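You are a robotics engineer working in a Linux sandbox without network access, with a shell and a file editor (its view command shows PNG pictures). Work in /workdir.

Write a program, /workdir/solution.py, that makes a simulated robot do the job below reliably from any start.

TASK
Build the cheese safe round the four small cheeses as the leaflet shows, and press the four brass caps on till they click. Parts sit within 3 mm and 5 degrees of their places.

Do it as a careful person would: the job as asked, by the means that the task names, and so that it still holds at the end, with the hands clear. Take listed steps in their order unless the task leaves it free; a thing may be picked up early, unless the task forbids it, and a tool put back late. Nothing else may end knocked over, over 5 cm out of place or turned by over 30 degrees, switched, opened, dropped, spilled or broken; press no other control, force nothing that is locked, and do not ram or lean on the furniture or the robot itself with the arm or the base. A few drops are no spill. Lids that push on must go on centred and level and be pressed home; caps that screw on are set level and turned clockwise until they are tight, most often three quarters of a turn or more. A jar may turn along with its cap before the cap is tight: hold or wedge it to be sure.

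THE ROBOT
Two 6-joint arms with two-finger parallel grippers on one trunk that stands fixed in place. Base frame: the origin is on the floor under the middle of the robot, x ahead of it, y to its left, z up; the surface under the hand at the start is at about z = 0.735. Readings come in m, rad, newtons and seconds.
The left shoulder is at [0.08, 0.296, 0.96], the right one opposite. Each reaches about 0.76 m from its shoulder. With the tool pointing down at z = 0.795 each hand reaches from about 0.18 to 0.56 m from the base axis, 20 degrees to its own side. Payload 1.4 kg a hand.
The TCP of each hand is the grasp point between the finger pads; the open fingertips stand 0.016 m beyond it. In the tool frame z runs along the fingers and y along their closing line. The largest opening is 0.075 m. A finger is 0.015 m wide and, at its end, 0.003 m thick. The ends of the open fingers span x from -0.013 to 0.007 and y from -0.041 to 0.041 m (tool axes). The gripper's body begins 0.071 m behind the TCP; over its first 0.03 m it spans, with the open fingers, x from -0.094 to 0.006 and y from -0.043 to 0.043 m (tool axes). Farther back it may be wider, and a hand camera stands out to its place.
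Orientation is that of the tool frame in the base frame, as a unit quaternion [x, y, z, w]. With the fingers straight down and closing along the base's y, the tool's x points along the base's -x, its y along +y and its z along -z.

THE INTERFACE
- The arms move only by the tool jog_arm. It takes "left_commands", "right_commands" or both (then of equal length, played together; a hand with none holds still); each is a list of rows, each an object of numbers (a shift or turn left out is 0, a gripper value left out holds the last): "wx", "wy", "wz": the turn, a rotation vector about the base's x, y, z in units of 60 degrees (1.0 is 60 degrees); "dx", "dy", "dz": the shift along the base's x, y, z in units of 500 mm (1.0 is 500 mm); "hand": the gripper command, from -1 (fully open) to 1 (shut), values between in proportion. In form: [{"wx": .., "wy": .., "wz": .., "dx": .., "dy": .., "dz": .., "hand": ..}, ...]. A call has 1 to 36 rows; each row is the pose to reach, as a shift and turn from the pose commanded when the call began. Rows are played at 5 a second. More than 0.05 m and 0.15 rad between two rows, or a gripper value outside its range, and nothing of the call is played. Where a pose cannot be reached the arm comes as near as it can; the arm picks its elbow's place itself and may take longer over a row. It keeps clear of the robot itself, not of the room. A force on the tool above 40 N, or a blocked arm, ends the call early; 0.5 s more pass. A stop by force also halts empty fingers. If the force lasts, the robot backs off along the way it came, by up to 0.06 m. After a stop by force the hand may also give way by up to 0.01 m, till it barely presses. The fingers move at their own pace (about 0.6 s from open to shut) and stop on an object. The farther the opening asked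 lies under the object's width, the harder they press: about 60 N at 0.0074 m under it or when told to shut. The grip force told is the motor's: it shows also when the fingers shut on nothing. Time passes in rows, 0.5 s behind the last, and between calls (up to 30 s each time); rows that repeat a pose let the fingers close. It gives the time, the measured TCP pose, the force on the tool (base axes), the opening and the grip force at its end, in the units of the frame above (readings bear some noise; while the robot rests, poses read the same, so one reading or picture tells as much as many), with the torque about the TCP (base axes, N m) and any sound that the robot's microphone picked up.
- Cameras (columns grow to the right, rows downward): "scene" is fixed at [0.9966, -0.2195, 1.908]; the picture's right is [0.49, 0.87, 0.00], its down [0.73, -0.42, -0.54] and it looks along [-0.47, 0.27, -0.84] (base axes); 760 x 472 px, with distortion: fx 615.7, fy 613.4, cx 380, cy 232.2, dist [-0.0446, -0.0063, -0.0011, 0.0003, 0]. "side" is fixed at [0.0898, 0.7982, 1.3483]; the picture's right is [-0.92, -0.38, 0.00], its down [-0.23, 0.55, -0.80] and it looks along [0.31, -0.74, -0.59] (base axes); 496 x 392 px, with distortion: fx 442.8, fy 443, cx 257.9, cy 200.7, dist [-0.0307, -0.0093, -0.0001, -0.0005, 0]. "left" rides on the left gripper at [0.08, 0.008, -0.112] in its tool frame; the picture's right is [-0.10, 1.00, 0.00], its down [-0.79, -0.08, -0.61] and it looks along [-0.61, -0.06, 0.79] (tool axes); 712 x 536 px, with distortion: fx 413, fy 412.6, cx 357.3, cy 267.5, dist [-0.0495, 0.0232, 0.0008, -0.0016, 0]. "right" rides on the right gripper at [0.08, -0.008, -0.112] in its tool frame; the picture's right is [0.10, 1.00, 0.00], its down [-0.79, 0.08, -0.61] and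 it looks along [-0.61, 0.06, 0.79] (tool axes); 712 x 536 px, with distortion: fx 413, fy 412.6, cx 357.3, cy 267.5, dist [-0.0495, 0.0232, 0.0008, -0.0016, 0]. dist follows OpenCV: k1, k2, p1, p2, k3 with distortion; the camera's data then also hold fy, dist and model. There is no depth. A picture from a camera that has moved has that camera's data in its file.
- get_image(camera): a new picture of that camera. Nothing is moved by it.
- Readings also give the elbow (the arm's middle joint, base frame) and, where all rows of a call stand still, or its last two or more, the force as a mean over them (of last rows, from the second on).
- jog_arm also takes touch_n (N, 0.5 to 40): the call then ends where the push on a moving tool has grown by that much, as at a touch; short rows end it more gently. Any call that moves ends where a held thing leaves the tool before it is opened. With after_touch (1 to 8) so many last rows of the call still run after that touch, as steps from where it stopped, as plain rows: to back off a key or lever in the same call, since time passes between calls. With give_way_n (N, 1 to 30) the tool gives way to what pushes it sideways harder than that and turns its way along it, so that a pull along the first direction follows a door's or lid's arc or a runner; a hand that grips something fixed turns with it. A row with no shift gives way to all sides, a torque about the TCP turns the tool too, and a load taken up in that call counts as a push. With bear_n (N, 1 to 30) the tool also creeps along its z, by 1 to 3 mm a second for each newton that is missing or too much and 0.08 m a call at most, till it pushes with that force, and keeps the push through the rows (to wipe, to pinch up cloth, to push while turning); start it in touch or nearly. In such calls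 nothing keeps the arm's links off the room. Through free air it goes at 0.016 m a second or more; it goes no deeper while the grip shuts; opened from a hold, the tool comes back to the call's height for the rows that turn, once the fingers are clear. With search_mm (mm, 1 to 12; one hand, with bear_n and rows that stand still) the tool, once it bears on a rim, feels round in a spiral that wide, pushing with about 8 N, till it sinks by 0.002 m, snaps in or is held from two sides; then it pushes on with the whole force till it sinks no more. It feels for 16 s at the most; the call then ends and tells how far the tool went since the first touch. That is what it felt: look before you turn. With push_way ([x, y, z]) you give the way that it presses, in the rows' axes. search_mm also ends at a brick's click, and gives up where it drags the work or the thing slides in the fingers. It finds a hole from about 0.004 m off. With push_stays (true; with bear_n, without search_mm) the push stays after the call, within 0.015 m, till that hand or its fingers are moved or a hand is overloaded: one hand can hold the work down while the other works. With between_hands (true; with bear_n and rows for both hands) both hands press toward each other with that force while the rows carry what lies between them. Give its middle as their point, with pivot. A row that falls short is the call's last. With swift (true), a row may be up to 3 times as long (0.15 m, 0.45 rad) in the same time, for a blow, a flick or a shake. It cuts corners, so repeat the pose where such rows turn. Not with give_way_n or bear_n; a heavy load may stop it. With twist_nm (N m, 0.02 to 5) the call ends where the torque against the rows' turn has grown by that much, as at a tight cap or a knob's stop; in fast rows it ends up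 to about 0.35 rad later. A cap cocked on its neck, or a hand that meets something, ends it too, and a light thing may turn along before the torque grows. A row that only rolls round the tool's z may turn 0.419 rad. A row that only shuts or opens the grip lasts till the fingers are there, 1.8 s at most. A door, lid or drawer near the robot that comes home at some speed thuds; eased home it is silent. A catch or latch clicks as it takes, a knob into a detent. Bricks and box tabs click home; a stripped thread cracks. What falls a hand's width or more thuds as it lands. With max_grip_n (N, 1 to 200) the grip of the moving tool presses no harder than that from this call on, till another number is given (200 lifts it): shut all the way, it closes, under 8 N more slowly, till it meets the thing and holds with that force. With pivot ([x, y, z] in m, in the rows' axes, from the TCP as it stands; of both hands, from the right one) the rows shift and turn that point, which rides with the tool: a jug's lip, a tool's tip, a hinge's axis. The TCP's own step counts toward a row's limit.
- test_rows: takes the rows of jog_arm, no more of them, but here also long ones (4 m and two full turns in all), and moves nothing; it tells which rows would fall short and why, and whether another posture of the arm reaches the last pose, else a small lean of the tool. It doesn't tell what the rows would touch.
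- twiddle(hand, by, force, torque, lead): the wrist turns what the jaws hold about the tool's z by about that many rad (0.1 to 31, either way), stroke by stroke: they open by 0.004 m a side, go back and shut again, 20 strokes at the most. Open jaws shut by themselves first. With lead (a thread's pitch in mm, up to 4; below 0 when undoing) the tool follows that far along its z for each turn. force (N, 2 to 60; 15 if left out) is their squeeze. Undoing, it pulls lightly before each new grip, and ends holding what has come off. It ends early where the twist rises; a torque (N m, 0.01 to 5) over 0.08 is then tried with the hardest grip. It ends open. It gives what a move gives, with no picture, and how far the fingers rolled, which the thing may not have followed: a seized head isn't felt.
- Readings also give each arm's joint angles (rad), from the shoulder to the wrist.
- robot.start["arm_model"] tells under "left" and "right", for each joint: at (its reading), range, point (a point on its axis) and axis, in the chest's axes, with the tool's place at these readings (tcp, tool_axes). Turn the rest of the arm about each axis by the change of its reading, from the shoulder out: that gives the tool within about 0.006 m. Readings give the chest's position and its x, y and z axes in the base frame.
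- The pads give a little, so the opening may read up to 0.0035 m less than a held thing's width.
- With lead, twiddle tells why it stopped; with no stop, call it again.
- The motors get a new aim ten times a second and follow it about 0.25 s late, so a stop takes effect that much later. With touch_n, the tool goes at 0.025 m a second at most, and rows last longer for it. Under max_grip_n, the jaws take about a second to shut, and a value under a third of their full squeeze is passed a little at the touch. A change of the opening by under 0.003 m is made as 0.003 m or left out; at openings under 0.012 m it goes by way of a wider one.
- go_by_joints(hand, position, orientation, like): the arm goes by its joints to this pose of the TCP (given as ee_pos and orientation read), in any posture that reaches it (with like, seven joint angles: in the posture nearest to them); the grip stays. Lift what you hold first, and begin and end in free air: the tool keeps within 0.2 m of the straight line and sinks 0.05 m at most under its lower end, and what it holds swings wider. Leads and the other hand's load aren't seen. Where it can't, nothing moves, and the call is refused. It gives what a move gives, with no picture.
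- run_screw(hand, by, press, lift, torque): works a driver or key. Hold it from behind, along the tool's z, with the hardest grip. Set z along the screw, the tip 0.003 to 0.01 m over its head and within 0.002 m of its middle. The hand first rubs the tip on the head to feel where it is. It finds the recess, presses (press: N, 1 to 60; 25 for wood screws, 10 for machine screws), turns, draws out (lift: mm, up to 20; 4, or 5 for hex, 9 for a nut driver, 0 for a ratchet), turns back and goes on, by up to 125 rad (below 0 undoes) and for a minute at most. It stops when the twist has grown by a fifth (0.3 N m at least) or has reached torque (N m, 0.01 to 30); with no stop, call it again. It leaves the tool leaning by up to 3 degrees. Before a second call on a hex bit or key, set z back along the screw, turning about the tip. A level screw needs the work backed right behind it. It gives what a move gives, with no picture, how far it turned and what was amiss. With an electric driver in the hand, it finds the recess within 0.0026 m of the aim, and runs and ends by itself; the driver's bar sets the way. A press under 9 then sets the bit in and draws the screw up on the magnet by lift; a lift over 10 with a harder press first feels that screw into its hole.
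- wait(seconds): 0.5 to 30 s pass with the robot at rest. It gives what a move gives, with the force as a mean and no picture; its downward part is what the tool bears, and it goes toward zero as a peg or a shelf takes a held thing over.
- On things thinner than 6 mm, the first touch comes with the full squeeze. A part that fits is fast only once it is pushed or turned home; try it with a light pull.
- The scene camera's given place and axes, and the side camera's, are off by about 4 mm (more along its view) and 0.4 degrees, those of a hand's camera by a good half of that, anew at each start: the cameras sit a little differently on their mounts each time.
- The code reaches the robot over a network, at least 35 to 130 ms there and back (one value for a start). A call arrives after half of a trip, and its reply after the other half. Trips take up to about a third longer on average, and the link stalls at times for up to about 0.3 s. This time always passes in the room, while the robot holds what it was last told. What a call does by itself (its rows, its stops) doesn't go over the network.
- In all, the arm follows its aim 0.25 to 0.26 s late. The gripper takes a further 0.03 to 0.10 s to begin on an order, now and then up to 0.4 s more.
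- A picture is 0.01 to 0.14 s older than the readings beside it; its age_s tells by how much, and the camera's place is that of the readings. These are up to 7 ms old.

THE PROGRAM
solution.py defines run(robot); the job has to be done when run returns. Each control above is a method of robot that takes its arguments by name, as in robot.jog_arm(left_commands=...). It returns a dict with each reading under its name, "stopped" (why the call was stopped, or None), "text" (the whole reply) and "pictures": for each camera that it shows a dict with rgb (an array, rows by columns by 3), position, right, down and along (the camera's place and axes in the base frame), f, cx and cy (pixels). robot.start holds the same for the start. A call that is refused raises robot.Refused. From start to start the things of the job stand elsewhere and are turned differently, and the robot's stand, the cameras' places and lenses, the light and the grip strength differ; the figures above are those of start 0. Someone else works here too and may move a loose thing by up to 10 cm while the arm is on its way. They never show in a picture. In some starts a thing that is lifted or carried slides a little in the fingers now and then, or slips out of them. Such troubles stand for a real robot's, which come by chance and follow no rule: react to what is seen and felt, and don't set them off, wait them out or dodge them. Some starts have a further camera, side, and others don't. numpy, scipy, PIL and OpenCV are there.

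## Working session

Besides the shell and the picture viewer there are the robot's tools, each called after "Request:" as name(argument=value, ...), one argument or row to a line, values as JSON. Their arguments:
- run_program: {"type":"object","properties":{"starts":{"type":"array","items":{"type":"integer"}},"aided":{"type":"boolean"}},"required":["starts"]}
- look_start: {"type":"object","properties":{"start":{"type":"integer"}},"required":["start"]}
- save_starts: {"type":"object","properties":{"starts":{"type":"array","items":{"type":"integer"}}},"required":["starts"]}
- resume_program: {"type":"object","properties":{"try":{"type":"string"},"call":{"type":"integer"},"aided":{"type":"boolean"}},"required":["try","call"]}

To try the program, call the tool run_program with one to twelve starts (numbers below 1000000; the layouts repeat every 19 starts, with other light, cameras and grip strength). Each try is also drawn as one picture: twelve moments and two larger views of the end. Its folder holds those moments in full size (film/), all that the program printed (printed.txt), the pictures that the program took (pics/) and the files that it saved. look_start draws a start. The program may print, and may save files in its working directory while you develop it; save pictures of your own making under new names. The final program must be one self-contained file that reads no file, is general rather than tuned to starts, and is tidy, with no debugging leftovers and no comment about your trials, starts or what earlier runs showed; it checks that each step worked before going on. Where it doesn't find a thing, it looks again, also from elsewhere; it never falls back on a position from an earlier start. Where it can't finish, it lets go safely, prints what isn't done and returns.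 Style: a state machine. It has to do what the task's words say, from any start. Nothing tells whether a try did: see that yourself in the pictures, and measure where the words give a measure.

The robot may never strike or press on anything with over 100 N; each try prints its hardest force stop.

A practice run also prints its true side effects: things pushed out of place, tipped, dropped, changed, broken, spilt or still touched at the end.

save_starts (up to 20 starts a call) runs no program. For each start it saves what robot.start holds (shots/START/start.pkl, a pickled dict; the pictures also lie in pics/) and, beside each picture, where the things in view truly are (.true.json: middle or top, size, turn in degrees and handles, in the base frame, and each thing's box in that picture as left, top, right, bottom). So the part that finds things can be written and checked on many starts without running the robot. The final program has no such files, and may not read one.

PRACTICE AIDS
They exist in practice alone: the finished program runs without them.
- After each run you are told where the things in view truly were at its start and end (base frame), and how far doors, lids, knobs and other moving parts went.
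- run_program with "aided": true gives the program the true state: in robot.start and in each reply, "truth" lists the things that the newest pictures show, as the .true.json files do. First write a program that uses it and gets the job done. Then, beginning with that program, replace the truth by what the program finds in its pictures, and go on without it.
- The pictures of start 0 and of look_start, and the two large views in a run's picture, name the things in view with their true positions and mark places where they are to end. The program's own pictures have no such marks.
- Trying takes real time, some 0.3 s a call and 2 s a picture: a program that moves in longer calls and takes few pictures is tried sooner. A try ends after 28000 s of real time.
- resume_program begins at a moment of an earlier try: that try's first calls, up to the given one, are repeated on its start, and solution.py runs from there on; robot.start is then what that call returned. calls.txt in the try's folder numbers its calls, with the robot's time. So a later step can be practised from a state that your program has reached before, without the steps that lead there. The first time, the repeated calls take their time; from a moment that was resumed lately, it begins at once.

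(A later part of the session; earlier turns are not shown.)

Request:
run_program(
  starts=[22,23,24,25,26,27,28,30,32,34,35,36],
  aided=true,
)

```text
start 22: the program ran to its end; ended at 1926 s after 789 calls; force stops 0; side effects: none; picture: runs/026_start22/film.png
truly, at the start (base frame, m): marble base middle [0.482, 0.047, 0.749], turned -90.0 degrees; grooved post middle [0.613, 0.35, 0.815], turned -93.0 degrees; grooved post middle [0.611, 0.298, 0.815], turned -93.0 degrees; grooved post middle [0.608, 0.246, 0.815], turned -93.0 degrees; grooved post middle [0.606, 0.194, 0.815], turned -93.0 degrees; slatted rack middle [0.571, -0.136, 0.759], turned -90.0 degrees; small round cheese middle [0.353, 0.105, 0.756], turned -151.0 degrees; small round cheese middle [0.44, 0.175, 0.748], turned -174.0 degrees; small round cheese middle [0.305, 0.174, 0.756], turned 83.0 degrees; small round cheese middle [0.33, -0.058, 0.756], turned 120.0 degrees; mesh panel middle [0.333, 0.287, 0.794], turned -90.0 degrees; mesh panel middle [0.383, 0.287, 0.794], turned -90.0 degrees; mesh panel middle [0.433, 0.287, 0.794], turned -90.0 degrees; mesh panel middle [0.483, 0.287, 0.794], turned -90.0 degrees; green roof middle [0.408, -0.308, 0.759], turned 89.0 degrees; brass acorn cap middle [0.36, -0.129, 0.744], turned 23.0 degrees
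truly, at the end (base frame, m): marble base middle [0.482, 0.047, 0.749], turned -90.0 degrees; grooved post middle [0.552, 0.117, 0.821], turned -180.0 degrees; grooved post middle [0.412, 0.117, 0.821], turned -90.0 degrees; grooved post middle [0.412, -0.023, 0.821], turned -90.0 degrees; grooved post middle [0.552, -0.023, 0.821], turned -90.0 degrees; slatted rack middle [0.482, 0.047, 0.781], turned -91.0 degrees; small round cheese middle [0.454, 0.078, 0.78], turned 176.0 degrees; small round cheese middle [0.452, 0.018, 0.78], turned 135.0 degrees; small round cheese middle [0.513, 0.077, 0.78], turned -128.0 degrees; small round cheese middle [0.512, 0.018, 0.78], turned 117.0 degrees; mesh panel middle [0.552, 0.047, 0.817], turned -90.0 degrees; mesh panel middle [0.412, 0.047, 0.817], turned 90.0 degrees; mesh panel middle [0.482, 0.117, 0.817], turned -180.0 degrees; mesh panel middle [0.483, -0.023, 0.817], turned 0.0 degrees; green roof middle [0.482, 0.047, 0.898], turned 180.0 degrees; brass acorn cap middle [0.552, 0.117, 0.897], turned 142.0 degrees
T 371 the panel rests on a post
T 490 stopped in row 6 (right hand): the held thing left the tool;
T 637 the cap did not click
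Not done: 1 x cap
789 calls 289 s cpu

start 23: the program ran to its end; ended at 2193 s after 1027 calls; force stops 0; side effects: none; picture: runs/026_start23/film.png
truly, at the start (base frame, m): marble base middle [0.457, 0.133, 0.749], turned -94.0 degrees; grooved post middle [0.528, 0.425, 0.815], turned -75.0 degrees; grooved post middle [0.541, 0.375, 0.815], turned -75.0 degrees; grooved post middle [0.554, 0.324, 0.815], turned -75.0 degrees; grooved post middle [0.567, 0.274, 0.815], turned -75.0 degrees; slatted rack middle [0.519, -0.052, 0.759], turned -82.0 degrees; small round cheese middle [0.433, 0.275, 0.748], turned -5.0 degrees; small round cheese middle [0.29, 0.185, 0.756], turned -28.0 degrees; small round cheese middle [0.269, 0.122, 0.756], turned -28.0 degrees; small round cheese middle [0.291, 0.044, 0.756], turned -49.0 degrees; mesh panel middle [0.283, 0.387, 0.794], turned -90.0 degrees; mesh panel middle [0.333, 0.387, 0.794], turned -90.0 degrees; mesh panel middle [0.383, 0.387, 0.794], turned -90.0 degrees; mesh panel middle [0.433, 0.387, 0.794], turned -90.0 degrees; green roof middle [0.326, -0.112, 0.759], turned -88.0 degrees; brass acorn cap middle [0.451, -0.205, 0.744], turned 53.0 degrees
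truly, at the end (base frame, m): marble base middle [0.457, 0.133, 0.749], turned -94.0 degrees; grooved post middle [0.522, 0.057, 0.821], turned -94.0 degrees; grooved post middle [0.382, 0.068, 0.821], turned 86.0 degrees; grooved post middle [0.392, 0.208, 0.821], turned -95.0 degrees; grooved post middle [0.532, 0.197, 0.821], turned -93.0 degrees; slatted rack middle [0.457, 0.132, 0.781], turned -94.0 degrees; small round cheese middle [0.489, 0.16, 0.78], turned 113.0 degrees; small round cheese middle [0.426, 0.105, 0.78], turned 74.0 degrees; small round cheese middle [0.43, 0.164, 0.78], turned -34.0 degrees; small round cheese middle [0.486, 0.101, 0.78], turned 17.0 degrees; mesh panel middle [0.527, 0.127, 0.817], turned -94.0 degrees; mesh panel middle [0.387, 0.139, 0.817], turned 86.0 degrees; mesh panel middle [0.462, 0.202, 0.817], turned 175.0 degrees; mesh panel middle [0.451, 0.063, 0.817], turned 176.0 degrees; green roof middle [0.457, 0.133, 0.897], turned -94.0 degrees; brass acorn cap middle [0.382, 0.068, 0.897], turned -123.0 degrees
T 789 the panel rests on a post
Not done: 1 x cap
1027 calls 399 s cpu

start 24: the program ran to its end; ended at 1467 s after 672 calls; force stops 0; side effects: none; picture: runs/026_start24/film.png
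truly, at the start (base frame, m): marble base middle [0.496, 0.057, 0.749], turned 69.0 degrees; grooved post middle [0.575, 0.365, 0.815], turned -90.0 degrees; grooved post middle [0.575, 0.313, 0.815], turned -90.0 degrees; grooved post middle [0.575, 0.261, 0.815], turned -90.0 degrees; grooved post middle [0.575, 0.209, 0.815], turned -90.0 degrees; slatted rack middle [0.575, -0.138, 0.759], turned -90.0 degrees; small round cheese middle [0.282, 0.174, 0.753], turned -96.0 degrees; small round cheese middle [0.321, 0.087, 0.756], turned -20.0 degrees; small round cheese middle [0.321, 0.017, 0.756], turned 50.0 degrees; small round cheese middle [0.321, -0.053, 0.756], turned 120.0 degrees; mesh panel middle [0.333, 0.287, 0.794], turned -90.0 degrees; mesh panel middle [0.383, 0.287, 0.794], turned -90.0 degrees; mesh panel middle [0.433, 0.287, 0.794], turned -90.0 degrees; mesh panel middle [0.483, 0.287, 0.794], turned -90.0 degrees; green roof middle [0.402, -0.231, 0.759], turned -12.0 degrees; brass acorn cap middle [0.48, -0.094, 0.744], turned -61.0 degrees
truly, at the end (base frame, m): marble base middle [0.496, 0.057, 0.749], turned 69.0 degrees; grooved post middle [0.537, -0.034, 0.821], turned -111.0 degrees; grooved post middle [0.586, 0.098, 0.821], turned -111.0 degrees; grooved post middle [0.406, 0.016, 0.821], turned -111.0 degrees; grooved post middle [0.455, 0.147, 0.821], turned -111.0 degrees; slatted rack middle [0.497, 0.057, 0.781], turned -21.0 degrees; small round cheese middle [0.514, 0.02, 0.78], turned -39.0 degrees; small round cheese middle [0.535, 0.074, 0.78], turned 171.0 degrees; small round cheese middle [0.458, 0.04, 0.78], turned -174.0 degrees; mesh panel middle [0.561, 0.031, 0.817], turned -111.0 degrees; mesh panel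 middle [0.43, 0.082, 0.817], turned -111.0 degrees; mesh panel middle [0.471, -0.008, 0.817], turned -21.0 degrees; mesh panel middle [0.52, 0.123, 0.817], turned -21.0 degrees; green roof middle [0.496, 0.058, 0.898], turned -21.0 degrees; brass acorn cap middle [0.586, 0.098, 0.897], turned 118.0 degrees; brass acorn cap middle [0.406, 0.017, 0.897], turned 174.0 degrees
T 539 right hand out of reach, approached as far as the arm can
T 542 right hand out of reach, approached as far as the arm can
T 544 right hand out of reach, approached as far as the arm can
T 546 right hand out of reach, approached as far as the arm can
Not done: 2 x cap
672 calls 318 s cpu

start 25: the program ran to its end; ended at 2373 s after 958 calls; force stops 0; side effects: none; picture: runs/026_start25/film.png
truly, at the start (base frame, m): marble base middle [0.486, 0.067, 0.749], turned -91.0 degrees; grooved post middle [0.549, 0.362, 0.815], turned -89.0 degrees; grooved post middle [0.551, 0.31, 0.815], turned -89.0 degrees; grooved post middle [0.552, 0.258, 0.815], turned -89.0 degrees; grooved post middle [0.553, 0.206, 0.815], turned -89.0 degrees; slatted rack middle [0.58, -0.174, 0.759], turned -89.0 degrees; small round cheese middle [0.647, 0.106, 0.748], turned -107.0 degrees; small round cheese middle [0.309, 0.123, 0.753], turned 12.0 degrees; small round cheese middle [0.421, -0.109, 0.748], turned -12.0 degrees; small round cheese middle [0.343, -0.092, 0.753], turned 47.0 degrees; mesh panel middle [0.329, 0.273, 0.794], turned -89.0 degrees; mesh panel middle [0.379, 0.274, 0.794], turned -89.0 degrees; mesh panel middle [0.429, 0.275, 0.794], turned -89.0 degrees; mesh panel middle [0.479, 0.276, 0.794], turned -89.0 degrees; green roof middle [0.379,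 -0.264, 0.759], turned 114.0 degrees; brass acorn cap middle [0.572, -0.295, 0.744], turned 28.0 degrees
truly, at the end (base frame, m): marble base middle [0.486, 0.067, 0.749], turned -91.0 degrees; grooved post middle [0.557, 0.136, 0.821], turned -90.0 degrees; grooved post middle [0.416, -0.003, 0.821], turned -90.0 degrees; grooved post middle [0.417, 0.137, 0.821], turned 179.0 degrees; grooved post middle [0.556, -0.004, 0.821], turned -91.0 degrees; slatted rack middle [0.487, 0.067, 0.781], turned -91.0 degrees; small round cheese middle [0.458, 0.037, 0.78], turned 148.0 degrees; small round cheese middle [0.517, 0.096, 0.78], turned 44.0 degrees; small round cheese middle [0.456, 0.098, 0.78], turned 0.0 degrees; small round cheese middle [0.518, 0.034, 0.78], turned 93.0 degrees; mesh panel middle [0.556, 0.065, 0.817], turned -90.0 degrees; mesh panel middle [0.416, 0.067, 0.817], turned -90.0 degrees; mesh panel middle [0.486, 0.136, 0.817], turned -1.0 degrees; green roof middle [0.487, 0.066, 0.897], turned 180.0 degrees; brass acorn cap middle [0.417, 0.137, 0.897], turned -160.0 degrees; brass acorn cap middle [0.557, 0.136, 0.897], turned 139.0 degrees
T 522 the panel rests on a post
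T 543 the panel rests on a post
T 578 the panel did not go down
T 752 the panel did not go down
T 852 no free path
Not done: 2 x cap
958 calls 332 s cpu

start 26: the program ran to its end; ended at 524 s after 201 calls; force stops 0; side effects: safe rack is still touched; picture: runs/026_start26/film.png
truly, at the start (base frame, m): marble base middle [0.484, 0.112, 0.749], turned -88.0 degrees; grooved post middle [0.611, 0.403, 0.815], turned -97.0 degrees; grooved post middle [0.604, 0.352, 0.815], turned -97.0 degrees; grooved post middle [0.598, 0.3, 0.815], turned -97.0 degrees; grooved post middle [0.591, 0.249, 0.815], turned -97.0 degrees; slatted rack middle [0.591, -0.087, 0.759], turned 176.0 degrees; small round cheese middle [0.286, 0.198, 0.748], turned -15.0 degrees; small round cheese middle [0.342, 0.092, 0.756], turned -21.0 degrees; small round cheese middle [0.342, 0.022, 0.756], turned 49.0 degrees; small round cheese middle [0.414, -0.049, 0.748], turned -64.0 degrees; mesh panel middle [0.34, 0.336, 0.794], turned -91.0 degrees; mesh panel middle [0.39, 0.335, 0.794], turned -91.0 degrees; mesh panel middle [0.44, 0.334, 0.794], turned -91.0 degrees; mesh panel middle [0.49, 0.334, 0.794], turned -91.0 degrees; green roof middle [0.4, -0.229, 0.759], turned -85.0 degrees; brass acorn cap middle [0.752, -0.213, 0.744], turned -3.0 degrees
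truly, at the end (base frame, m): marble base middle [0.484, 0.112, 0.749], turned -88.0 degrees; grooved post middle [0.611, 0.403, 0.815], turned -97.0 degrees; grooved post middle [0.604, 0.352, 0.815], turned -97.0 degrees; grooved post middle [0.598, 0.3, 0.815], turned -97.0 degrees; grooved post middle [0.591, 0.249, 0.815], turned -97.0 degrees; slatted rack middle [0.292, -0.461, 1.046], turned 115.0 degrees; small round cheese middle [0.286, 0.198, 0.748], turned -15.0 degrees; small round cheese middle [0.342, 0.092, 0.756], turned -21.0 degrees; small round cheese middle [0.342, 0.022, 0.756], turned 49.0 degrees; small round cheese middle [0.414, -0.049, 0.748], turned -64.0 degrees; mesh panel middle [0.34, 0.336, 0.794], turned -91.0 degrees; mesh panel middle [0.39, 0.335, 0.794], turned -91.0 degrees; mesh panel middle [0.44, 0.334, 0.794], turned -91.0 degrees; mesh panel middle [0.49, 0.334, 0.794], turned -91.0 degrees; green roof middle [0.4, -0.229, 0.759], turned -85.0 degrees; brass acorn cap middle [0.752, -0.213, 0.744], turned -3.0 degrees
T 146 right hand out of reach, approached as far as the arm can
T 146 it found no way there; nothing moved
T 146 it found no way there; nothing moved
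T 146 it found no way there; nothing moved
T 146 it found no way there; nothing moved
T 146 it found no way there; nothing moved
T 146 it found no way there; nothing moved
T 146 it found no way there; nothing moved
T 146 it found no way there; nothing moved
T 146 it found no way there; nothing moved
T 146 it found no way there; nothing moved
T 146 it found no way there; nothing moved
T 146 it found no way there; nothing moved
T 146 it found no way there; nothing moved
Not done: 1 x rack, 4 x cheese, 4 x post, 4 x panel, 1 x roof, 4 x cap
149 calls 103 s cpu

start 27: the program ran to its end; ended at 1572 s after 761 calls; force stops 0; side effects: none; picture: runs/026_start27/film.png
truly, at the start (base frame, m): marble base middle [0.497, 0.056, 0.749], turned 94.0 degrees; grooved post middle [0.568, 0.346, 0.815], turned -91.0 degrees; grooved post middle [0.567, 0.294, 0.815], turned -91.0 degrees; grooved post middle [0.565, 0.242, 0.815], turned -91.0 degrees; grooved post middle [0.564, 0.19, 0.815], turned -91.0 degrees; slatted rack middle [0.592, -0.167, 0.759], turned -100.0 degrees; small round cheese middle [0.343, 0.164, 0.756], turned -96.0 degrees; small round cheese middle [0.335, 0.094, 0.756], turned -26.0 degrees; small round cheese middle [0.363, 0.021, 0.753], turned -117.0 degrees; small round cheese middle [0.303, -0.076, 0.753], turned 149.0 degrees; mesh panel middle [0.314, 0.289, 0.794], turned -89.0 degrees; mesh panel middle [0.364, 0.29, 0.794], turned -89.0 degrees; mesh panel middle [0.414, 0.291, 0.794], turned -89.0 degrees; mesh panel middle [0.464, 0.292, 0.794], turned -89.0 degrees; green roof middle [0.399, -0.273, 0.759], turned -10.0 degrees; brass acorn cap middle [0.663, -0.016, 0.744], turned 51.0 degrees
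truly, at the end (base frame, m): marble base middle [0.518, 0.006, 0.749], turned 127.0 degrees; grooved post middle [0.615, -0.007, 0.821], turned -53.0 degrees; grooved post middle [0.42, 0.02, 0.821], turned -53.0 degrees; grooved post middle [0.504, -0.092, 0.821], turned -53.0 degrees; grooved post middle [0.531, 0.105, 0.821], turned -53.0 degrees; slatted rack middle [0.518, 0.006, 0.781], turned -52.0 degrees; small round cheese middle [0.52, 0.049, 0.78], turned 7.0 degrees; small round cheese middle [0.561, -0.001, 0.78], turned 74.0 degrees; small round cheese middle [0.511, -0.036, 0.78], turned -39.0 degrees; mesh panel middle [0.574, 0.049, 0.817], turned -53.0 degrees; mesh panel middle [0.476, 0.063, 0.817], turned 38.0 degrees; mesh panel middle [0.462, -0.036, 0.817], turned -53.0 degrees; mesh panel middle [0.56, -0.049, 0.817], turned 38.0 degrees; green roof middle [0.518, 0.007, 0.898], turned 37.0 degrees; brass acorn cap middle [0.663, -0.016, 0.744], turned 51.0 degrees; brass acorn cap middle [0.501, -0.317, 0.747], turned -137.0 degrees
T 243 row 1 steps farther than a row can; nothing moved
T 610 the panel rests on a post
T 720 lost sight of the cap
T 727 lost sight of the cap
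T 733 left hand out of reach, approached as far as the arm can
T 735 right hand out of reach, approached as far as the arm can
T 737 right hand out of reach, approached as far as the arm can
T 739 right hand out of reach, approached as far as the arm can
T 741 right hand out of reach, approached as far as the arm can
T 743 right hand out of reach, approached as far as the arm can
T 745 right hand out of reach, approached as far as the arm can
T 747 right hand out of reach, approached as far as the arm can
T 749 right hand out of reach, approached as far as the arm can
T 751 right hand out of reach, approached as far as the arm can
Not done: 4 x cap
760 calls 320 s cpu

start 28: the program did not end by itself; ended at 91 s after 43 calls; force stops 0; side effects: none; picture: runs/026_start28/film.png
truly, at the start (base frame, m): marble base middle [0.487, 0.122, 0.749], turned -89.0 degrees; grooved post middle [0.575, 0.415, 0.815], turned -90.0 degrees; grooved post middle [0.575, 0.363, 0.815], turned -90.0 degrees; grooved post middle [0.575, 0.311, 0.815], turned -90.0 degrees; grooved post middle [0.575, 0.259, 0.815], turned -90.0 degrees; slatted rack middle [0.589, -0.059, 0.759], turned -106.0 degrees; small round cheese middle [0.319, 0.192, 0.756], turned -87.0 degrees; small round cheese middle [0.344, 0.124, 0.756], turned 120.0 degrees; small round cheese middle [0.326, 0.053, 0.756], turned 53.0 degrees; small round cheese middle [0.315, -0.02, 0.756], turned 108.0 degrees; mesh panel middle [0.353, 0.319, 0.794], turned -90.0 degrees; mesh panel middle [0.403, 0.32, 0.794], turned -90.0 degrees; mesh panel middle [0.453, 0.32, 0.794], turned -90.0 degrees; mesh panel middle [0.503, 0.32, 0.794], turned -90.0 degrees; green roof middle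 [0.407, -0.167, 0.759], turned -2.0 degrees; brass acorn cap middle [0.481, -0.023, 0.744], turned 19.0 degrees
truly, at the end (base frame, m): marble base middle [0.487, 0.122, 0.749], turned -89.0 degrees; grooved post middle [0.575, 0.415, 0.815], turned -90.0 degrees; grooved post middle [0.575, 0.363, 0.815], turned -90.0 degrees; grooved post middle [0.575, 0.311, 0.815], turned -90.0 degrees; grooved post middle [0.575, 0.259, 0.815], turned -90.0 degrees; slatted rack middle [0.488, 0.122, 0.781], turned -89.0 degrees; small round cheese middle [0.319, 0.192, 0.756], turned -87.0 degrees; small round cheese middle [0.344, 0.124, 0.756], turned 120.0 degrees; small round cheese middle [0.326, 0.053, 0.756], turned 53.0 degrees; small round cheese middle [0.315, -0.02, 0.756], turned 108.0 degrees; mesh panel middle [0.353, 0.319, 0.794], turned -90.0 degrees; mesh panel middle [0.403, 0.32, 0.794], turned -90.0 degrees; mesh panel middle [0.453, 0.32, 0.794], turned -90.0 degrees; mesh panel middle [0.503, 0.32, 0.794], turned -90.0 degrees; green roof middle [0.407, -0.167, 0.759], turned -2.0 degrees; brass acorn cap middle [0.481, -0.023, 0.744], turned 19.0 degrees

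start 30: the program ran to its end; ended at 1492 s after 749 calls; force stops 0; side effects: none; picture: runs/026_start30/film.png
truly, at the start (base frame, m): marble base middle [0.482, 0.097, 0.749], turned -90.0 degrees; grooved post middle [0.591, 0.386, 0.815], turned -74.0 degrees; grooved post middle [0.605, 0.336, 0.815], turned -74.0 degrees; grooved post middle [0.619, 0.286, 0.815], turned -74.0 degrees; grooved post middle [0.632, 0.236, 0.815], turned -74.0 degrees; slatted rack middle [0.565, -0.095, 0.759], turned -81.0 degrees; small round cheese middle [0.339, 0.218, 0.756], turned -29.0 degrees; small round cheese middle [0.316, 0.145, 0.756], turned 153.0 degrees; small round cheese middle [0.307, 0.06, 0.756], turned 76.0 degrees; small round cheese middle [0.326, -0.009, 0.756], turned 118.0 degrees; mesh panel middle [0.333, 0.337, 0.794], turned -90.0 degrees; mesh panel middle [0.383, 0.337, 0.794], turned -90.0 degrees; mesh panel middle [0.433, 0.337, 0.794], turned -90.0 degrees; mesh panel middle [0.483, 0.337, 0.794], turned -90.0 degrees; green roof middle [0.388, -0.186, 0.759], turned -87.0 degrees; brass acorn cap middle [0.54, -0.21, 0.744], turned 87.0 degrees
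truly, at the end (base frame, m): marble base middle [0.482, 0.097, 0.749], turned -90.0 degrees; grooved post middle [0.552, 0.027, 0.821], turned -90.0 degrees; grooved post middle [0.412, 0.027, 0.821], turned -90.0 degrees; grooved post middle [0.412, 0.167, 0.821], turned -90.0 degrees; grooved post middle [0.552, 0.167, 0.821], turned -180.0 degrees; slatted rack middle [0.482, 0.097, 0.781], turned -91.0 degrees; small round cheese middle [0.514, 0.127, 0.78], turned 74.0 degrees; small round cheese middle [0.452, 0.128, 0.78], turned 136.0 degrees; small round cheese middle [0.451, 0.068, 0.78], turned -45.0 degrees; small round cheese middle [0.511, 0.067, 0.78], turned 103.0 degrees; mesh panel middle [0.552, 0.097, 0.817], turned -90.0 degrees; mesh panel middle [0.481, 0.027, 0.817], turned 180.0 degrees; mesh panel middle [0.481, 0.167, 0.817], turned 180.0 degrees; mesh panel middle [0.412, 0.097, 0.817], turned 90.0 degrees; green roof middle [0.482, 0.098, 0.897], turned -90.0 degrees; brass acorn cap middle [0.412, 0.167, 0.897], turned -131.0 degrees
T 252 the post did not go down
T 351 the panel rests on a post
Not done: 1 x cap
749 calls 253 s cpu

start 32: the program ran to its end; ended at 1860 s after 870 calls; force stops 0; side effects: none; picture: runs/026_start32/film.png
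truly, at the start (base frame, m): marble base middle [0.548, 0.055, 0.749], turned -106.0 degrees; grooved post middle [0.634, 0.36, 0.815], turned -94.0 degrees; grooved post middle [0.631, 0.308, 0.815], turned -94.0 degrees; grooved post middle [0.627, 0.257, 0.815], turned -94.0 degrees; grooved post middle [0.624, 0.205, 0.815], turned -94.0 degrees; slatted rack middle [0.624, -0.151, 0.759], turned -7.0 degrees; small round cheese middle [0.38, 0.152, 0.756], turned -90.0 degrees; small round cheese middle [0.38, 0.082, 0.756], turned -20.0 degrees; small round cheese middle [0.38, 0.012, 0.756], turned 50.0 degrees; small round cheese middle [0.342, -0.07, 0.753], turned -135.0 degrees; mesh panel middle [0.372, 0.27, 0.794], turned -88.0 degrees; mesh panel middle [0.422, 0.272, 0.794], turned -88.0 degrees; mesh panel middle [0.472, 0.274, 0.794], turned -88.0 degrees; mesh panel middle [0.522, 0.276, 0.794], turned -88.0 degrees; green roof middle [0.445, -0.203, 0.759], turned -90.0 degrees; brass acorn cap middle [0.732, -0.327, 0.744], turned 89.0 degrees
truly, at the end (base frame, m): marble base middle [0.548, 0.055, 0.749], turned -106.0 degrees; grooved post middle [0.5, 0.142, 0.821], turned -106.0 degrees; grooved post middle [0.634, 0.102, 0.821], turned -106.0 degrees; grooved post middle [0.461, 0.008, 0.821], turned -106.0 degrees; grooved post middle [0.596, -0.032, 0.821], turned -106.0 degrees; slatted rack middle [0.548, 0.055, 0.781], turned -17.0 degrees; small round cheese middle [0.51, 0.034, 0.78], turned -107.0 degrees; small round cheese middle [0.568, 0.018, 0.78], turned -39.0 degrees; small round cheese middle [0.587, 0.075, 0.78], turned 94.0 degrees; small round cheese middle [0.529, 0.092, 0.78], turned -64.0 degrees; mesh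 panel middle [0.48, 0.075, 0.817], turned -106.0 degrees; mesh panel middle [0.528, -0.012, 0.817], turned -16.0 degrees; mesh panel middle [0.567, 0.122, 0.817], turned -16.0 degrees; green roof middle [0.547, 0.055, 0.897], turned -106.0 degrees; brass acorn cap middle [0.732, -0.327, 0.744], turned 89.0 degrees; brass acorn cap middle [0.5, 0.142, 0.897], turned 179.0 degrees
T 309 the post did not go down
T 542 the panel did not go down
T 562 the panel rests on a post
T 784 missed the cap
Not done: 2 x cap
870 calls 408 s cpu

start 34: the program ran to its end; ended at 1876 s after 626 calls; force stops 0; side effects: none; picture: runs/026_start34/film.png
truly, at the start (base frame, m): marble base middle [0.524, 0.069, 0.749], turned -90.0 degrees; grooved post middle [0.627, 0.361, 0.815], turned -96.0 degrees; grooved post middle [0.621, 0.309, 0.815], turned -96.0 degrees; grooved post middle [0.616, 0.257, 0.815], turned -96.0 degrees; grooved post middle [0.61, 0.206, 0.815], turned -96.0 degrees; slatted rack middle [0.662, -0.16, 0.759], turned 99.0 degrees; small round cheese middle [0.364, 0.129, 0.756], turned -87.0 degrees; small round cheese middle [0.67, 0.037, 0.748], turned -121.0 degrees; small round cheese middle [0.334, -0.004, 0.753], turned 156.0 degrees; small round cheese middle [0.467, -0.093, 0.748], turned -153.0 degrees; mesh panel middle [0.385, 0.281, 0.794], turned -94.0 degrees; mesh panel middle [0.435, 0.277, 0.794], turned -94.0 degrees; mesh panel middle [0.485, 0.273, 0.794], turned -94.0 degrees; mesh panel middle [0.535, 0.27, 0.794], turned -94.0 degrees; green roof middle [0.418, -0.229, 0.759], turned -90.0 degrees; brass acorn cap middle [0.553, -0.271, 0.744], turned 18.0 degrees
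truly, at the end (base frame, m): marble base middle [0.524, 0.069, 0.749], turned -90.0 degrees; grooved post middle [0.594, -0.001, 0.821], turned -90.0 degrees; grooved post middle [0.454, -0.002, 0.821], turned -90.0 degrees; grooved post middle [0.453, 0.139, 0.821], turned -90.0 degrees; grooved post middle [0.593, 0.139, 0.821], turned -90.0 degrees; slatted rack middle [0.524, 0.069, 0.781], turned 91.0 degrees; small round cheese middle [0.556, 0.04, 0.78], turned -88.0 degrees; small round cheese middle [0.495, 0.04, 0.78], turned -77.0 degrees; small round cheese middle [0.495, 0.099, 0.78], turned 143.0 degrees; small round cheese middle [0.554, 0.099, 0.78], turned -108.0 degrees; mesh panel middle [0.594, 0.07, 0.817], turned -90.0 degrees; mesh panel middle [0.453, 0.069, 0.817], turned -90.0 degrees; mesh panel middle [0.523, -0.001, 0.817], turned 0.0 degrees; mesh panel middle [0.522, 0.139, 0.817], turned -180.0 degrees; green roof middle [0.523, 0.069, 0.897], turned -90.0 degrees; brass acorn cap middle [0.553, -0.271, 0.744], turned 18.0 degrees
Not done: 4 x cap
626 calls 434 s cpu

start 35: the program ran to its end; ended at 1385 s after 740 calls; force stops 0; side effects: none; picture: runs/026_start35/film.png
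truly, at the start (base frame, m): marble base middle [0.516, -0.07, 0.749], turned 160.0 degrees; grooved post middle [0.595, 0.259, 0.815], turned -80.0 degrees; grooved post middle [0.604, 0.207, 0.815], turned -80.0 degrees; grooved post middle [0.613, 0.156, 0.815], turned -80.0 degrees; grooved post middle [0.621, 0.105, 0.815], turned -80.0 degrees; slatted rack middle [0.766, -0.311, 0.759], turned -81.0 degrees; small round cheese middle [0.333, 0.112, 0.756], turned 91.0 degrees; small round cheese middle [0.35, 0.029, 0.756], turned -24.0 degrees; small round cheese middle [0.442, -0.226, 0.748], turned 105.0 degrees; small round cheese middle [0.309, -0.075, 0.753], turned -61.0 degrees; mesh panel middle [0.353, 0.241, 0.794], turned -90.0 degrees; mesh panel middle [0.403, 0.241, 0.794], turned -90.0 degrees; mesh panel middle [0.453, 0.241, 0.794], turned -90.0 degrees; mesh panel middle [0.503, 0.24, 0.794], turned -90.0 degrees; green roof middle [0.381, -0.356, 0.759], turned 180.0 degrees; brass acorn cap middle [0.59, -0.246, 0.744], turned -174.0 degrees
truly, at the end (base frame, m): marble base middle [0.516, -0.07, 0.749], turned 160.0 degrees; grooved post middle [0.475, 0.02, 0.821], turned -110.0 degrees; grooved post middle [0.606, -0.028, 0.821], turned -110.0 degrees; grooved post middle [0.558, -0.159, 0.821], turned -110.0 degrees; slatted rack middle [0.516, -0.07, 0.781], turned -110.0 degrees; small round cheese middle [0.554, -0.052, 0.78], turned 43.0 degrees; small round cheese middle [0.477, -0.089, 0.78], turned -162.0 degrees; small round cheese middle [0.498, -0.032, 0.78], turned -156.0 degrees; small round cheese middle [0.533, -0.109, 0.78], turned 86.0 degrees; mesh panel middle [0.582, -0.093, 0.817], turned -110.0 degrees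; mesh panel middle [0.491, -0.136, 0.817], turned 160.0 degrees; mesh panel middle [0.54, -0.003, 0.817], turned -20.0 degrees; green roof middle [0.517, -0.07, 0.898], turned -111.0 degrees; brass acorn cap middle [0.475, 0.02, 0.897], turned 148.0 degrees; brass acorn cap middle [0.558, -0.159, 0.897], turned 47.0 degrees; brass acorn cap middle [0.426, -0.111, 0.897], turned -164.0 degrees
T 283 the post did not go down
The cheese safe is built.
740 calls 154 s cpu

start 36: the program ran to its end; ended at 1609 s after 579 calls; force stops 0; side effects: none; picture: runs/026_start36/film.png
truly, at the start (base frame, m): marble base middle [0.439, 0.068, 0.749], turned -91.0 degrees; grooved post middle [0.551, 0.363, 0.815], turned -91.0 degrees; grooved post middle [0.55, 0.311, 0.815], turned -91.0 degrees; grooved post middle [0.549, 0.259, 0.815], turned -91.0 degrees; grooved post middle [0.548, 0.207, 0.815], turned -91.0 degrees; slatted rack middle [0.504, -0.108, 0.759], turned -84.0 degrees; small round cheese middle [0.606, 0.111, 0.748], turned 159.0 degrees; small round cheese middle [0.235, 0.133, 0.752], turned -168.0 degrees; small round cheese middle [0.398, -0.124, 0.748], turned 144.0 degrees; small round cheese middle [0.259, -0.083, 0.756], turned 117.0 degrees; mesh panel middle [0.274, 0.291, 0.794], turned -94.0 degrees; mesh panel middle [0.324, 0.288, 0.794], turned -94.0 degrees; mesh panel middle [0.374, 0.284, 0.794], turned -94.0 degrees; mesh panel middle [0.424, 0.281, 0.794], turned -94.0 degrees; green roof middle [0.332, -0.291, 0.759], turned 171.0 degrees; brass acorn cap middle [0.6, -0.105, 0.744], turned 157.0 degrees
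truly, at the end (base frame, m): marble base middle [0.439, 0.068, 0.749], turned -91.0 degrees; grooved post middle [0.369, 0.139, 0.821], turned -91.0 degrees; grooved post middle [0.367, -0.001, 0.821], turned -91.0 degrees; grooved post middle [0.51, 0.137, 0.821], turned -1.0 degrees; grooved post middle [0.508, -0.003, 0.821], turned -91.0 degrees; slatted rack middle [0.439, 0.067, 0.781], turned 89.0 degrees; small round cheese middle [0.409, 0.038, 0.78], turned -155.0 degrees; small round cheese middle [0.47, 0.096, 0.78], turned -4.0 degrees; small round cheese middle [0.469, 0.037, 0.78], turned 178.0 degrees; mesh panel middle [0.509, 0.066, 0.817], turned -91.0 degrees; mesh panel middle [0.369, 0.068, 0.817], turned 89.0 degrees; mesh panel middle [0.439, 0.137, 0.817], turned -1.0 degrees; mesh panel middle [0.437, -0.002, 0.817], turned -1.0 degrees; green roof middle [0.438, 0.067, 0.897], turned 179.0 degrees; brass acorn cap middle [0.6, -0.105, 0.744], turned 157.0 degrees; brass acorn cap middle [0.605, -0.044, 0.744], turned -175.0 degrees
T 164 right hand out of reach, approached as far as the arm can
T 172 right hand out of reach, approached as far as the arm can
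T 180 right hand out of reach, approached as far as the arm can
T 186 right hand out of reach, approached as far as the arm can
T 194 right hand out of reach, approached as far as the arm can
Not done: 4 x cap
579 calls 621 s cpu
```

```bash
cd /workdir; cat runs/026_start28/printed.txt | tail; ls runs/026_start28 | head -30; tail -5 runs/026_start28/log.txt; tail -3 runs/026_start28/calls.txt | cut -c1-300; echo; for s in 22 23 24 25 27 30 32 34 35 36; do echo "=== $s"; grep -E "move cap|TROUBLE|HEARD|== overview|== end" runs/026_start$s/log.txt | awk '/move cap/{f=1} f' | cut -c1-125 | head -24; done
```

```text
b0000.pkl
b0010.pkl
b0012.pkl
b0014.pkl
b0017.pkl
b0023.pkl
b0028.pkl
b0035.pkl
b0039.pkl
b0041.pkl
b0043.pkl
calls.txt
film
film.png
l0000.jpg
l0005.jpg
l0006.jpg
l0008.jpg
l0010.jpg
l0012.jpg
l0014.jpg
l0017.jpg
l0019.jpg
l0023.jpg
l0025.jpg
l0027.jpg
l0028.jpg
l0038.jpg
l0039.jpg
l0042.jpg
[42] look left 0.2s base0 n235 s0.91 x1 d0.1,0.1,0.0 r0.0 | panel1 n135 s0.65 x3 d0.1,0.0,0.2 r0.0 | panel0 n122 s0.77 x2 d0.1,-0.1,0.1 r0.0 | roof0 n110 s0.83 x5 d0.4,0.0,0.1 r0.1 | rack0 n210 s0.78 x2 d1.0,-1.0,1.0 r1.0
[42]    offset [ 1.01 -0.99  0.99 -0.56  0.82  0.24] ERR 1.4 0.3 0.5 yaw 0.2 tilt 1.0/0.0
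[43] look right 0.2s base0 n178 s0.98 x1 d-0.4,-0.2,-0.0 r0.1 | rack0 n260 s0.73 x4 d-0.2,0.1,0.4 r0.7 | panel1 n32 s0.94 x0 d0.0,-0.1,-0.0 r0.0 | panel2 n94 s0.77 x0 d-0.0,-0.0,0.0 r0.0
[43]    offset [ 0.83 -0.88  1.3  -0.29  0.17  0.44] ERR 0.9 0.2 0.8 yaw 0.4 tilt 0.3/0.0
[43] == choose
41 90.4 s jog_arm
42 90.5 s get_image
43 90.9 s get_image

=== 22
[522] move cap right 4.9 [ 0.35 -0.13  0.74] [0.55 0.12 0.89] Place tilt 19 75 [-12.05  -1.81  11.33] 0.005
[566] HEARD snap
[569] move cap right 4.6 [ 0.47 -0.17  0.74] [ 0.38 -0.19  0.74] Station tilt 0 0 [-9.  0.  9.] 0.001
[585] move cap right 2.5 [ 0.38 -0.19  0.74] [ 0.41 -0.02  0.88] Place tilt 10 80 [-8.86  0.   10.56] 0.005
[637] TROUBLE the cap did not click
[646] HEARD snap
[649] move cap right 4.8 [ 0.57 -0.26  0.74] [ 0.37 -0.18  0.74] Station tilt 11 10 [-8.89  0.    7.44] 0.001
[654] move cap right 4.7 [ 0.54 -0.32  0.74] [ 0.55 -0.02  0.88] Place tilt 37 55 [-12.16   1.53  14.16] 0.005
[663] move cap right 4.7 [ 0.54 -0.32  0.74] [ 0.55 -0.02  0.88] Place tilt 36 55 [-12.16   1.53  14.16] 0.005
[676] move cap right 4.7 [ 0.54 -0.32  0.74] [ 0.55 -0.02  0.88] Place tilt 37 55 [-12.16   1.53  14.16] 0.005
[681] move cap right 4.6 [ 0.54 -0.32  0.74] [ 0.47 -0.17  0.74] Station tilt 0 0 [-9.  0.  9.] 0.001
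[687] move cap right 4.5 [ 0.54 -0.32  0.74] [ 0.48 -0.29  0.74] Station tilt 0 0 [-9.  0.  9.] 0.001
[703] move cap right 2.5 [ 0.48 -0.29  0.74] [0.41 0.12 0.88] Place tilt 5 85 [-8.97  0.    9.78] 0.005
[745] HEARD snap
[748] == overview
[755] == overview
[763] == overview
[771] == overview
[779] == overview
[787] == overview
[787] == end
=== 23
[294] move cap left 5.1 [0.58 0.11 0.74] [0.31 0.01 0.74] Station tilt 23 25 [-9.1  0.   5.2] 0.001
[789] TROUBLE the panel rests on a post
[852] move cap left 2.5 [0.31 0.01 0.74] [0.54 0.19 0.89] Place tilt 10 80 [-8.86  0.   10.56] 0.005
[897] HEARD snap
[900] move cap right 2.4 [ 0.44 -0.22  0.74] [0.39 0.06 0.88] Place tilt 11 80 [-8.86  0.   10.56] 0.005
[941] HEARD snap
[944] move cap right 2.4 [ 0.47 -0.18  0.74] [0.52 0.05 0.88] Place tilt 5 85 [-8.97  0.    9.78] 0.005
[991] HEARD snap
[994] == overview
[1001] == overview
[1009] == overview
[1017] == overview
[1025] == overview
[1025] == end
=== 24
[495] move cap right 6.5 [ 0.55 -0.27  0.74] [0.59 0.09 0.88] Place tilt 17 80 [-12.04  -1.84  10.56] 0.005
[500] move cap right 6.6 [ 0.47 -0.08  0.74] [0.59 0.09 0.88] Place tilt 16 80 [-12.04  -1.84  10.56] 0.005
[505] move cap right 4.4 [ 0.55 -0.27  0.74] [0.41 0.01 0.88] Place tilt 0 90 [-9.  0.  9.] 0.005
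[539] TROUBLE right hand out of reach, approached as far as the arm can
[542] TROUBLE right hand out of reach, approached as far as the arm can
[544] TROUBLE right hand out of reach, approached as far as the arm can
[546] TROUBLE right hand out of reach, approached as far as the arm can
[559] HEARD snap
[562] move cap right 5.6 [ 0.47 -0.09  0.74] [ 0.39 -0.14  0.74] Station tilt 0 0 [-9.  0.  9.] 0.001
[579] move cap left 3.8 [ 0.39 -0.14  0.74] [0.59 0.09 0.88] Place tilt 12 90 [-11.7    1.87   9.  ] 0.005
[628] HEARD snap
[631] == overview
[638] == overview
[646] == overview
[654] == overview
[662] == overview
[670] == overview
[670] == end
=== 25
[816] move cap right 9.5 [ 0.52 -0.3   0.74] [0.56 0.14 0.89] Place tilt 13 85 [-11.92  -1.86   9.78] 0.005
[852] TROUBLE no free path
[866] HEARD snap
[869] move cap right 3.9 [ 0.63 -0.28  0.74] [ 0.42 -0.    0.88] Place tilt 15 75 [-8.69  0.   11.33] 0.005
[874] move cap right 4.6 [ 0.56 -0.3   0.74] [0.42 0.14 0.89] Place tilt 12 95 [-12.09   1.86   8.22] 0.005
[916] HEARD snap
[919] move cap right 6.9 [ 0.64 -0.28  0.74] [ 0.56 -0.    0.89] Place tilt 46 45 [-11.32  -1.32  15.36] 0.005
[922] move cap right 6.5 [ 0.69 -0.23  0.74] [ 0.48 -0.11  0.74] Station tilt 45 45 [-7.81 -6.36 12.  ] 0.001
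[924] == overview
[932] == overview
[940] == overview
[948] == overview
[956] == overview
[956] == end
=== 27
[147] move cap left 5.4 [0.64 0.07 0.74] [ 0.39 -0.15  0.74] Station tilt 36 35 [-8.67 -0.   14.16] 0.001
[243] TROUBLE row 1 steps farther than a row can; nothing moved
[610] TROUBLE the panel rests on a post
[706] move cap right 3.2 [ 0.44 -0.06  0.74] [ 0.43 -0.02  0.88] Place tilt 52 40 [-10.74  -1.2   15.89] 0.005
[720] TROUBLE lost sight of the cap
[727] TROUBLE lost sight of the cap
[733] TROUBLE left hand out of reach, approached as far as the arm can
[735] TROUBLE right hand out of reach, approached as far as the arm can
[737] TROUBLE right hand out of reach, approached as far as the arm can
[739] TROUBLE right hand out of reach, approached as far as the arm can
[741] TROUBLE right hand out of reach, approached as far as the arm can
[743] TROUBLE right hand out of reach, approached as far as the arm can
[745] TROUBLE right hand out of reach, approached as far as the arm can
[747] TROUBLE right hand out of reach, approached as far as the arm can
[749] TROUBLE right hand out of reach, approached as far as the arm can
[751] TROUBLE right hand out of reach, approached as far as the arm can
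[751] == end
=== 30
[545] move cap left 3.4 [0.65 0.14 0.74] [0.56 0.16 0.89] Place tilt 45 45 [-7.81 -0.   15.36] 0.005
[548] move cap left 3.9 [0.65 0.14 0.74] [0.56 0.16 0.89] Place tilt 42 50 [-8.29 -0.   14.79] 0.005
[594] HEARD snap
[597] move cap right 2.3 [ 0.55 -0.23  0.74] [0.42 0.16 0.89] Place tilt 5 85 [-8.97  0.    9.78] 0.005
[647] HEARD snap
[650] move cap right 5.0 [ 0.6  -0.22  0.74] [ 0.35 -0.1   0.74] Station tilt 20 20 [-9.14  0.    5.92] 0.001
[667] move cap right 2.3 [ 0.35 -0.1   0.74] [0.42 0.02 0.89] Place tilt 12 80 [-8.86  0.   10.56] 0.005
[705] HEARD snap
[708] == overview
[715] == overview
[723] == overview
[731] == overview
[739] == overview
[747] == overview
[747] == end
=== 32
[712] move cap left 6.0 [0.58 0.47 0.74] [0.63 0.1  0.88] Place tilt 42 50 [-11.79  -1.43  14.79] 0.005
[727] move cap left 3.2 [ 0.33 -0.18  0.74] [0.5  0.14 0.88] Place tilt 13 85 [-11.92  -1.86   9.78] 0.005
[771] HEARD snap
[774] move cap right 5.0 [ 0.47 -0.09  0.74] [ 0.59 -0.03  0.88] Place tilt 34 60 [-12.42   1.62  13.5 ] 0.005
[784] TROUBLE missed the cap
[786] move cap right 5.6 [ 0.47 -0.09  0.74] [ 0.56 -0.25  0.74] Station tilt 0 0 [-9.  0.  9.] 0.001
[789] move cap right 3.0 [ 0.43 -0.15  0.74] [0.46 0.01 0.88] Place tilt 25 70 [-11.95   1.76  12.08] 0.005
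[794] move cap right 2.9 [ 0.43 -0.15  0.74] [0.46 0.01 0.88] Place tilt 34 55 [-7.52  0.   14.16] 0.005
[834] HEARD snap
[837] == overview
[844] == overview
[852] == overview
[860] == overview
[868] == overview
[868] == end
=== 34
=== 35
[528] move cap right 2.1 [ 0.67 -0.34  0.73] [ 0.61 -0.03  0.89] Place tilt 41 40 [ 0.  0. 21.] 0.005
[567] HEARD snap
[570] move cap right 2.4 [ 0.5  -0.24  0.74] [ 0.43 -0.11  0.89] Place tilt 15 75 [-8.69  0.   11.33] 0.005
[578] move cap right 2.3 [ 0.51 -0.23  0.74] [ 0.43 -0.11  0.89] Place tilt 12 80 [-8.86  0.   10.56] 0.005
[620] HEARD snap
[623] move cap right 2.9 [ 0.6  -0.25  0.74] [0.48 0.02 0.89] Place tilt 46 45 [-7.81 -0.   15.36] 0.005
[667] HEARD snap
[670] move cap right 4.5 [ 0.52 -0.34  0.74] [ 0.44 -0.29  0.74] Station tilt 0 0 [-9.  0.  9.] 0.001
[673] move cap right 2.5 [ 0.46 -0.29  0.74] [ 0.56 -0.16  0.89] Place tilt 11 80 [-8.86  0.   10.56] 0.005
[735] HEARD snap
[738] == end
=== 36
```

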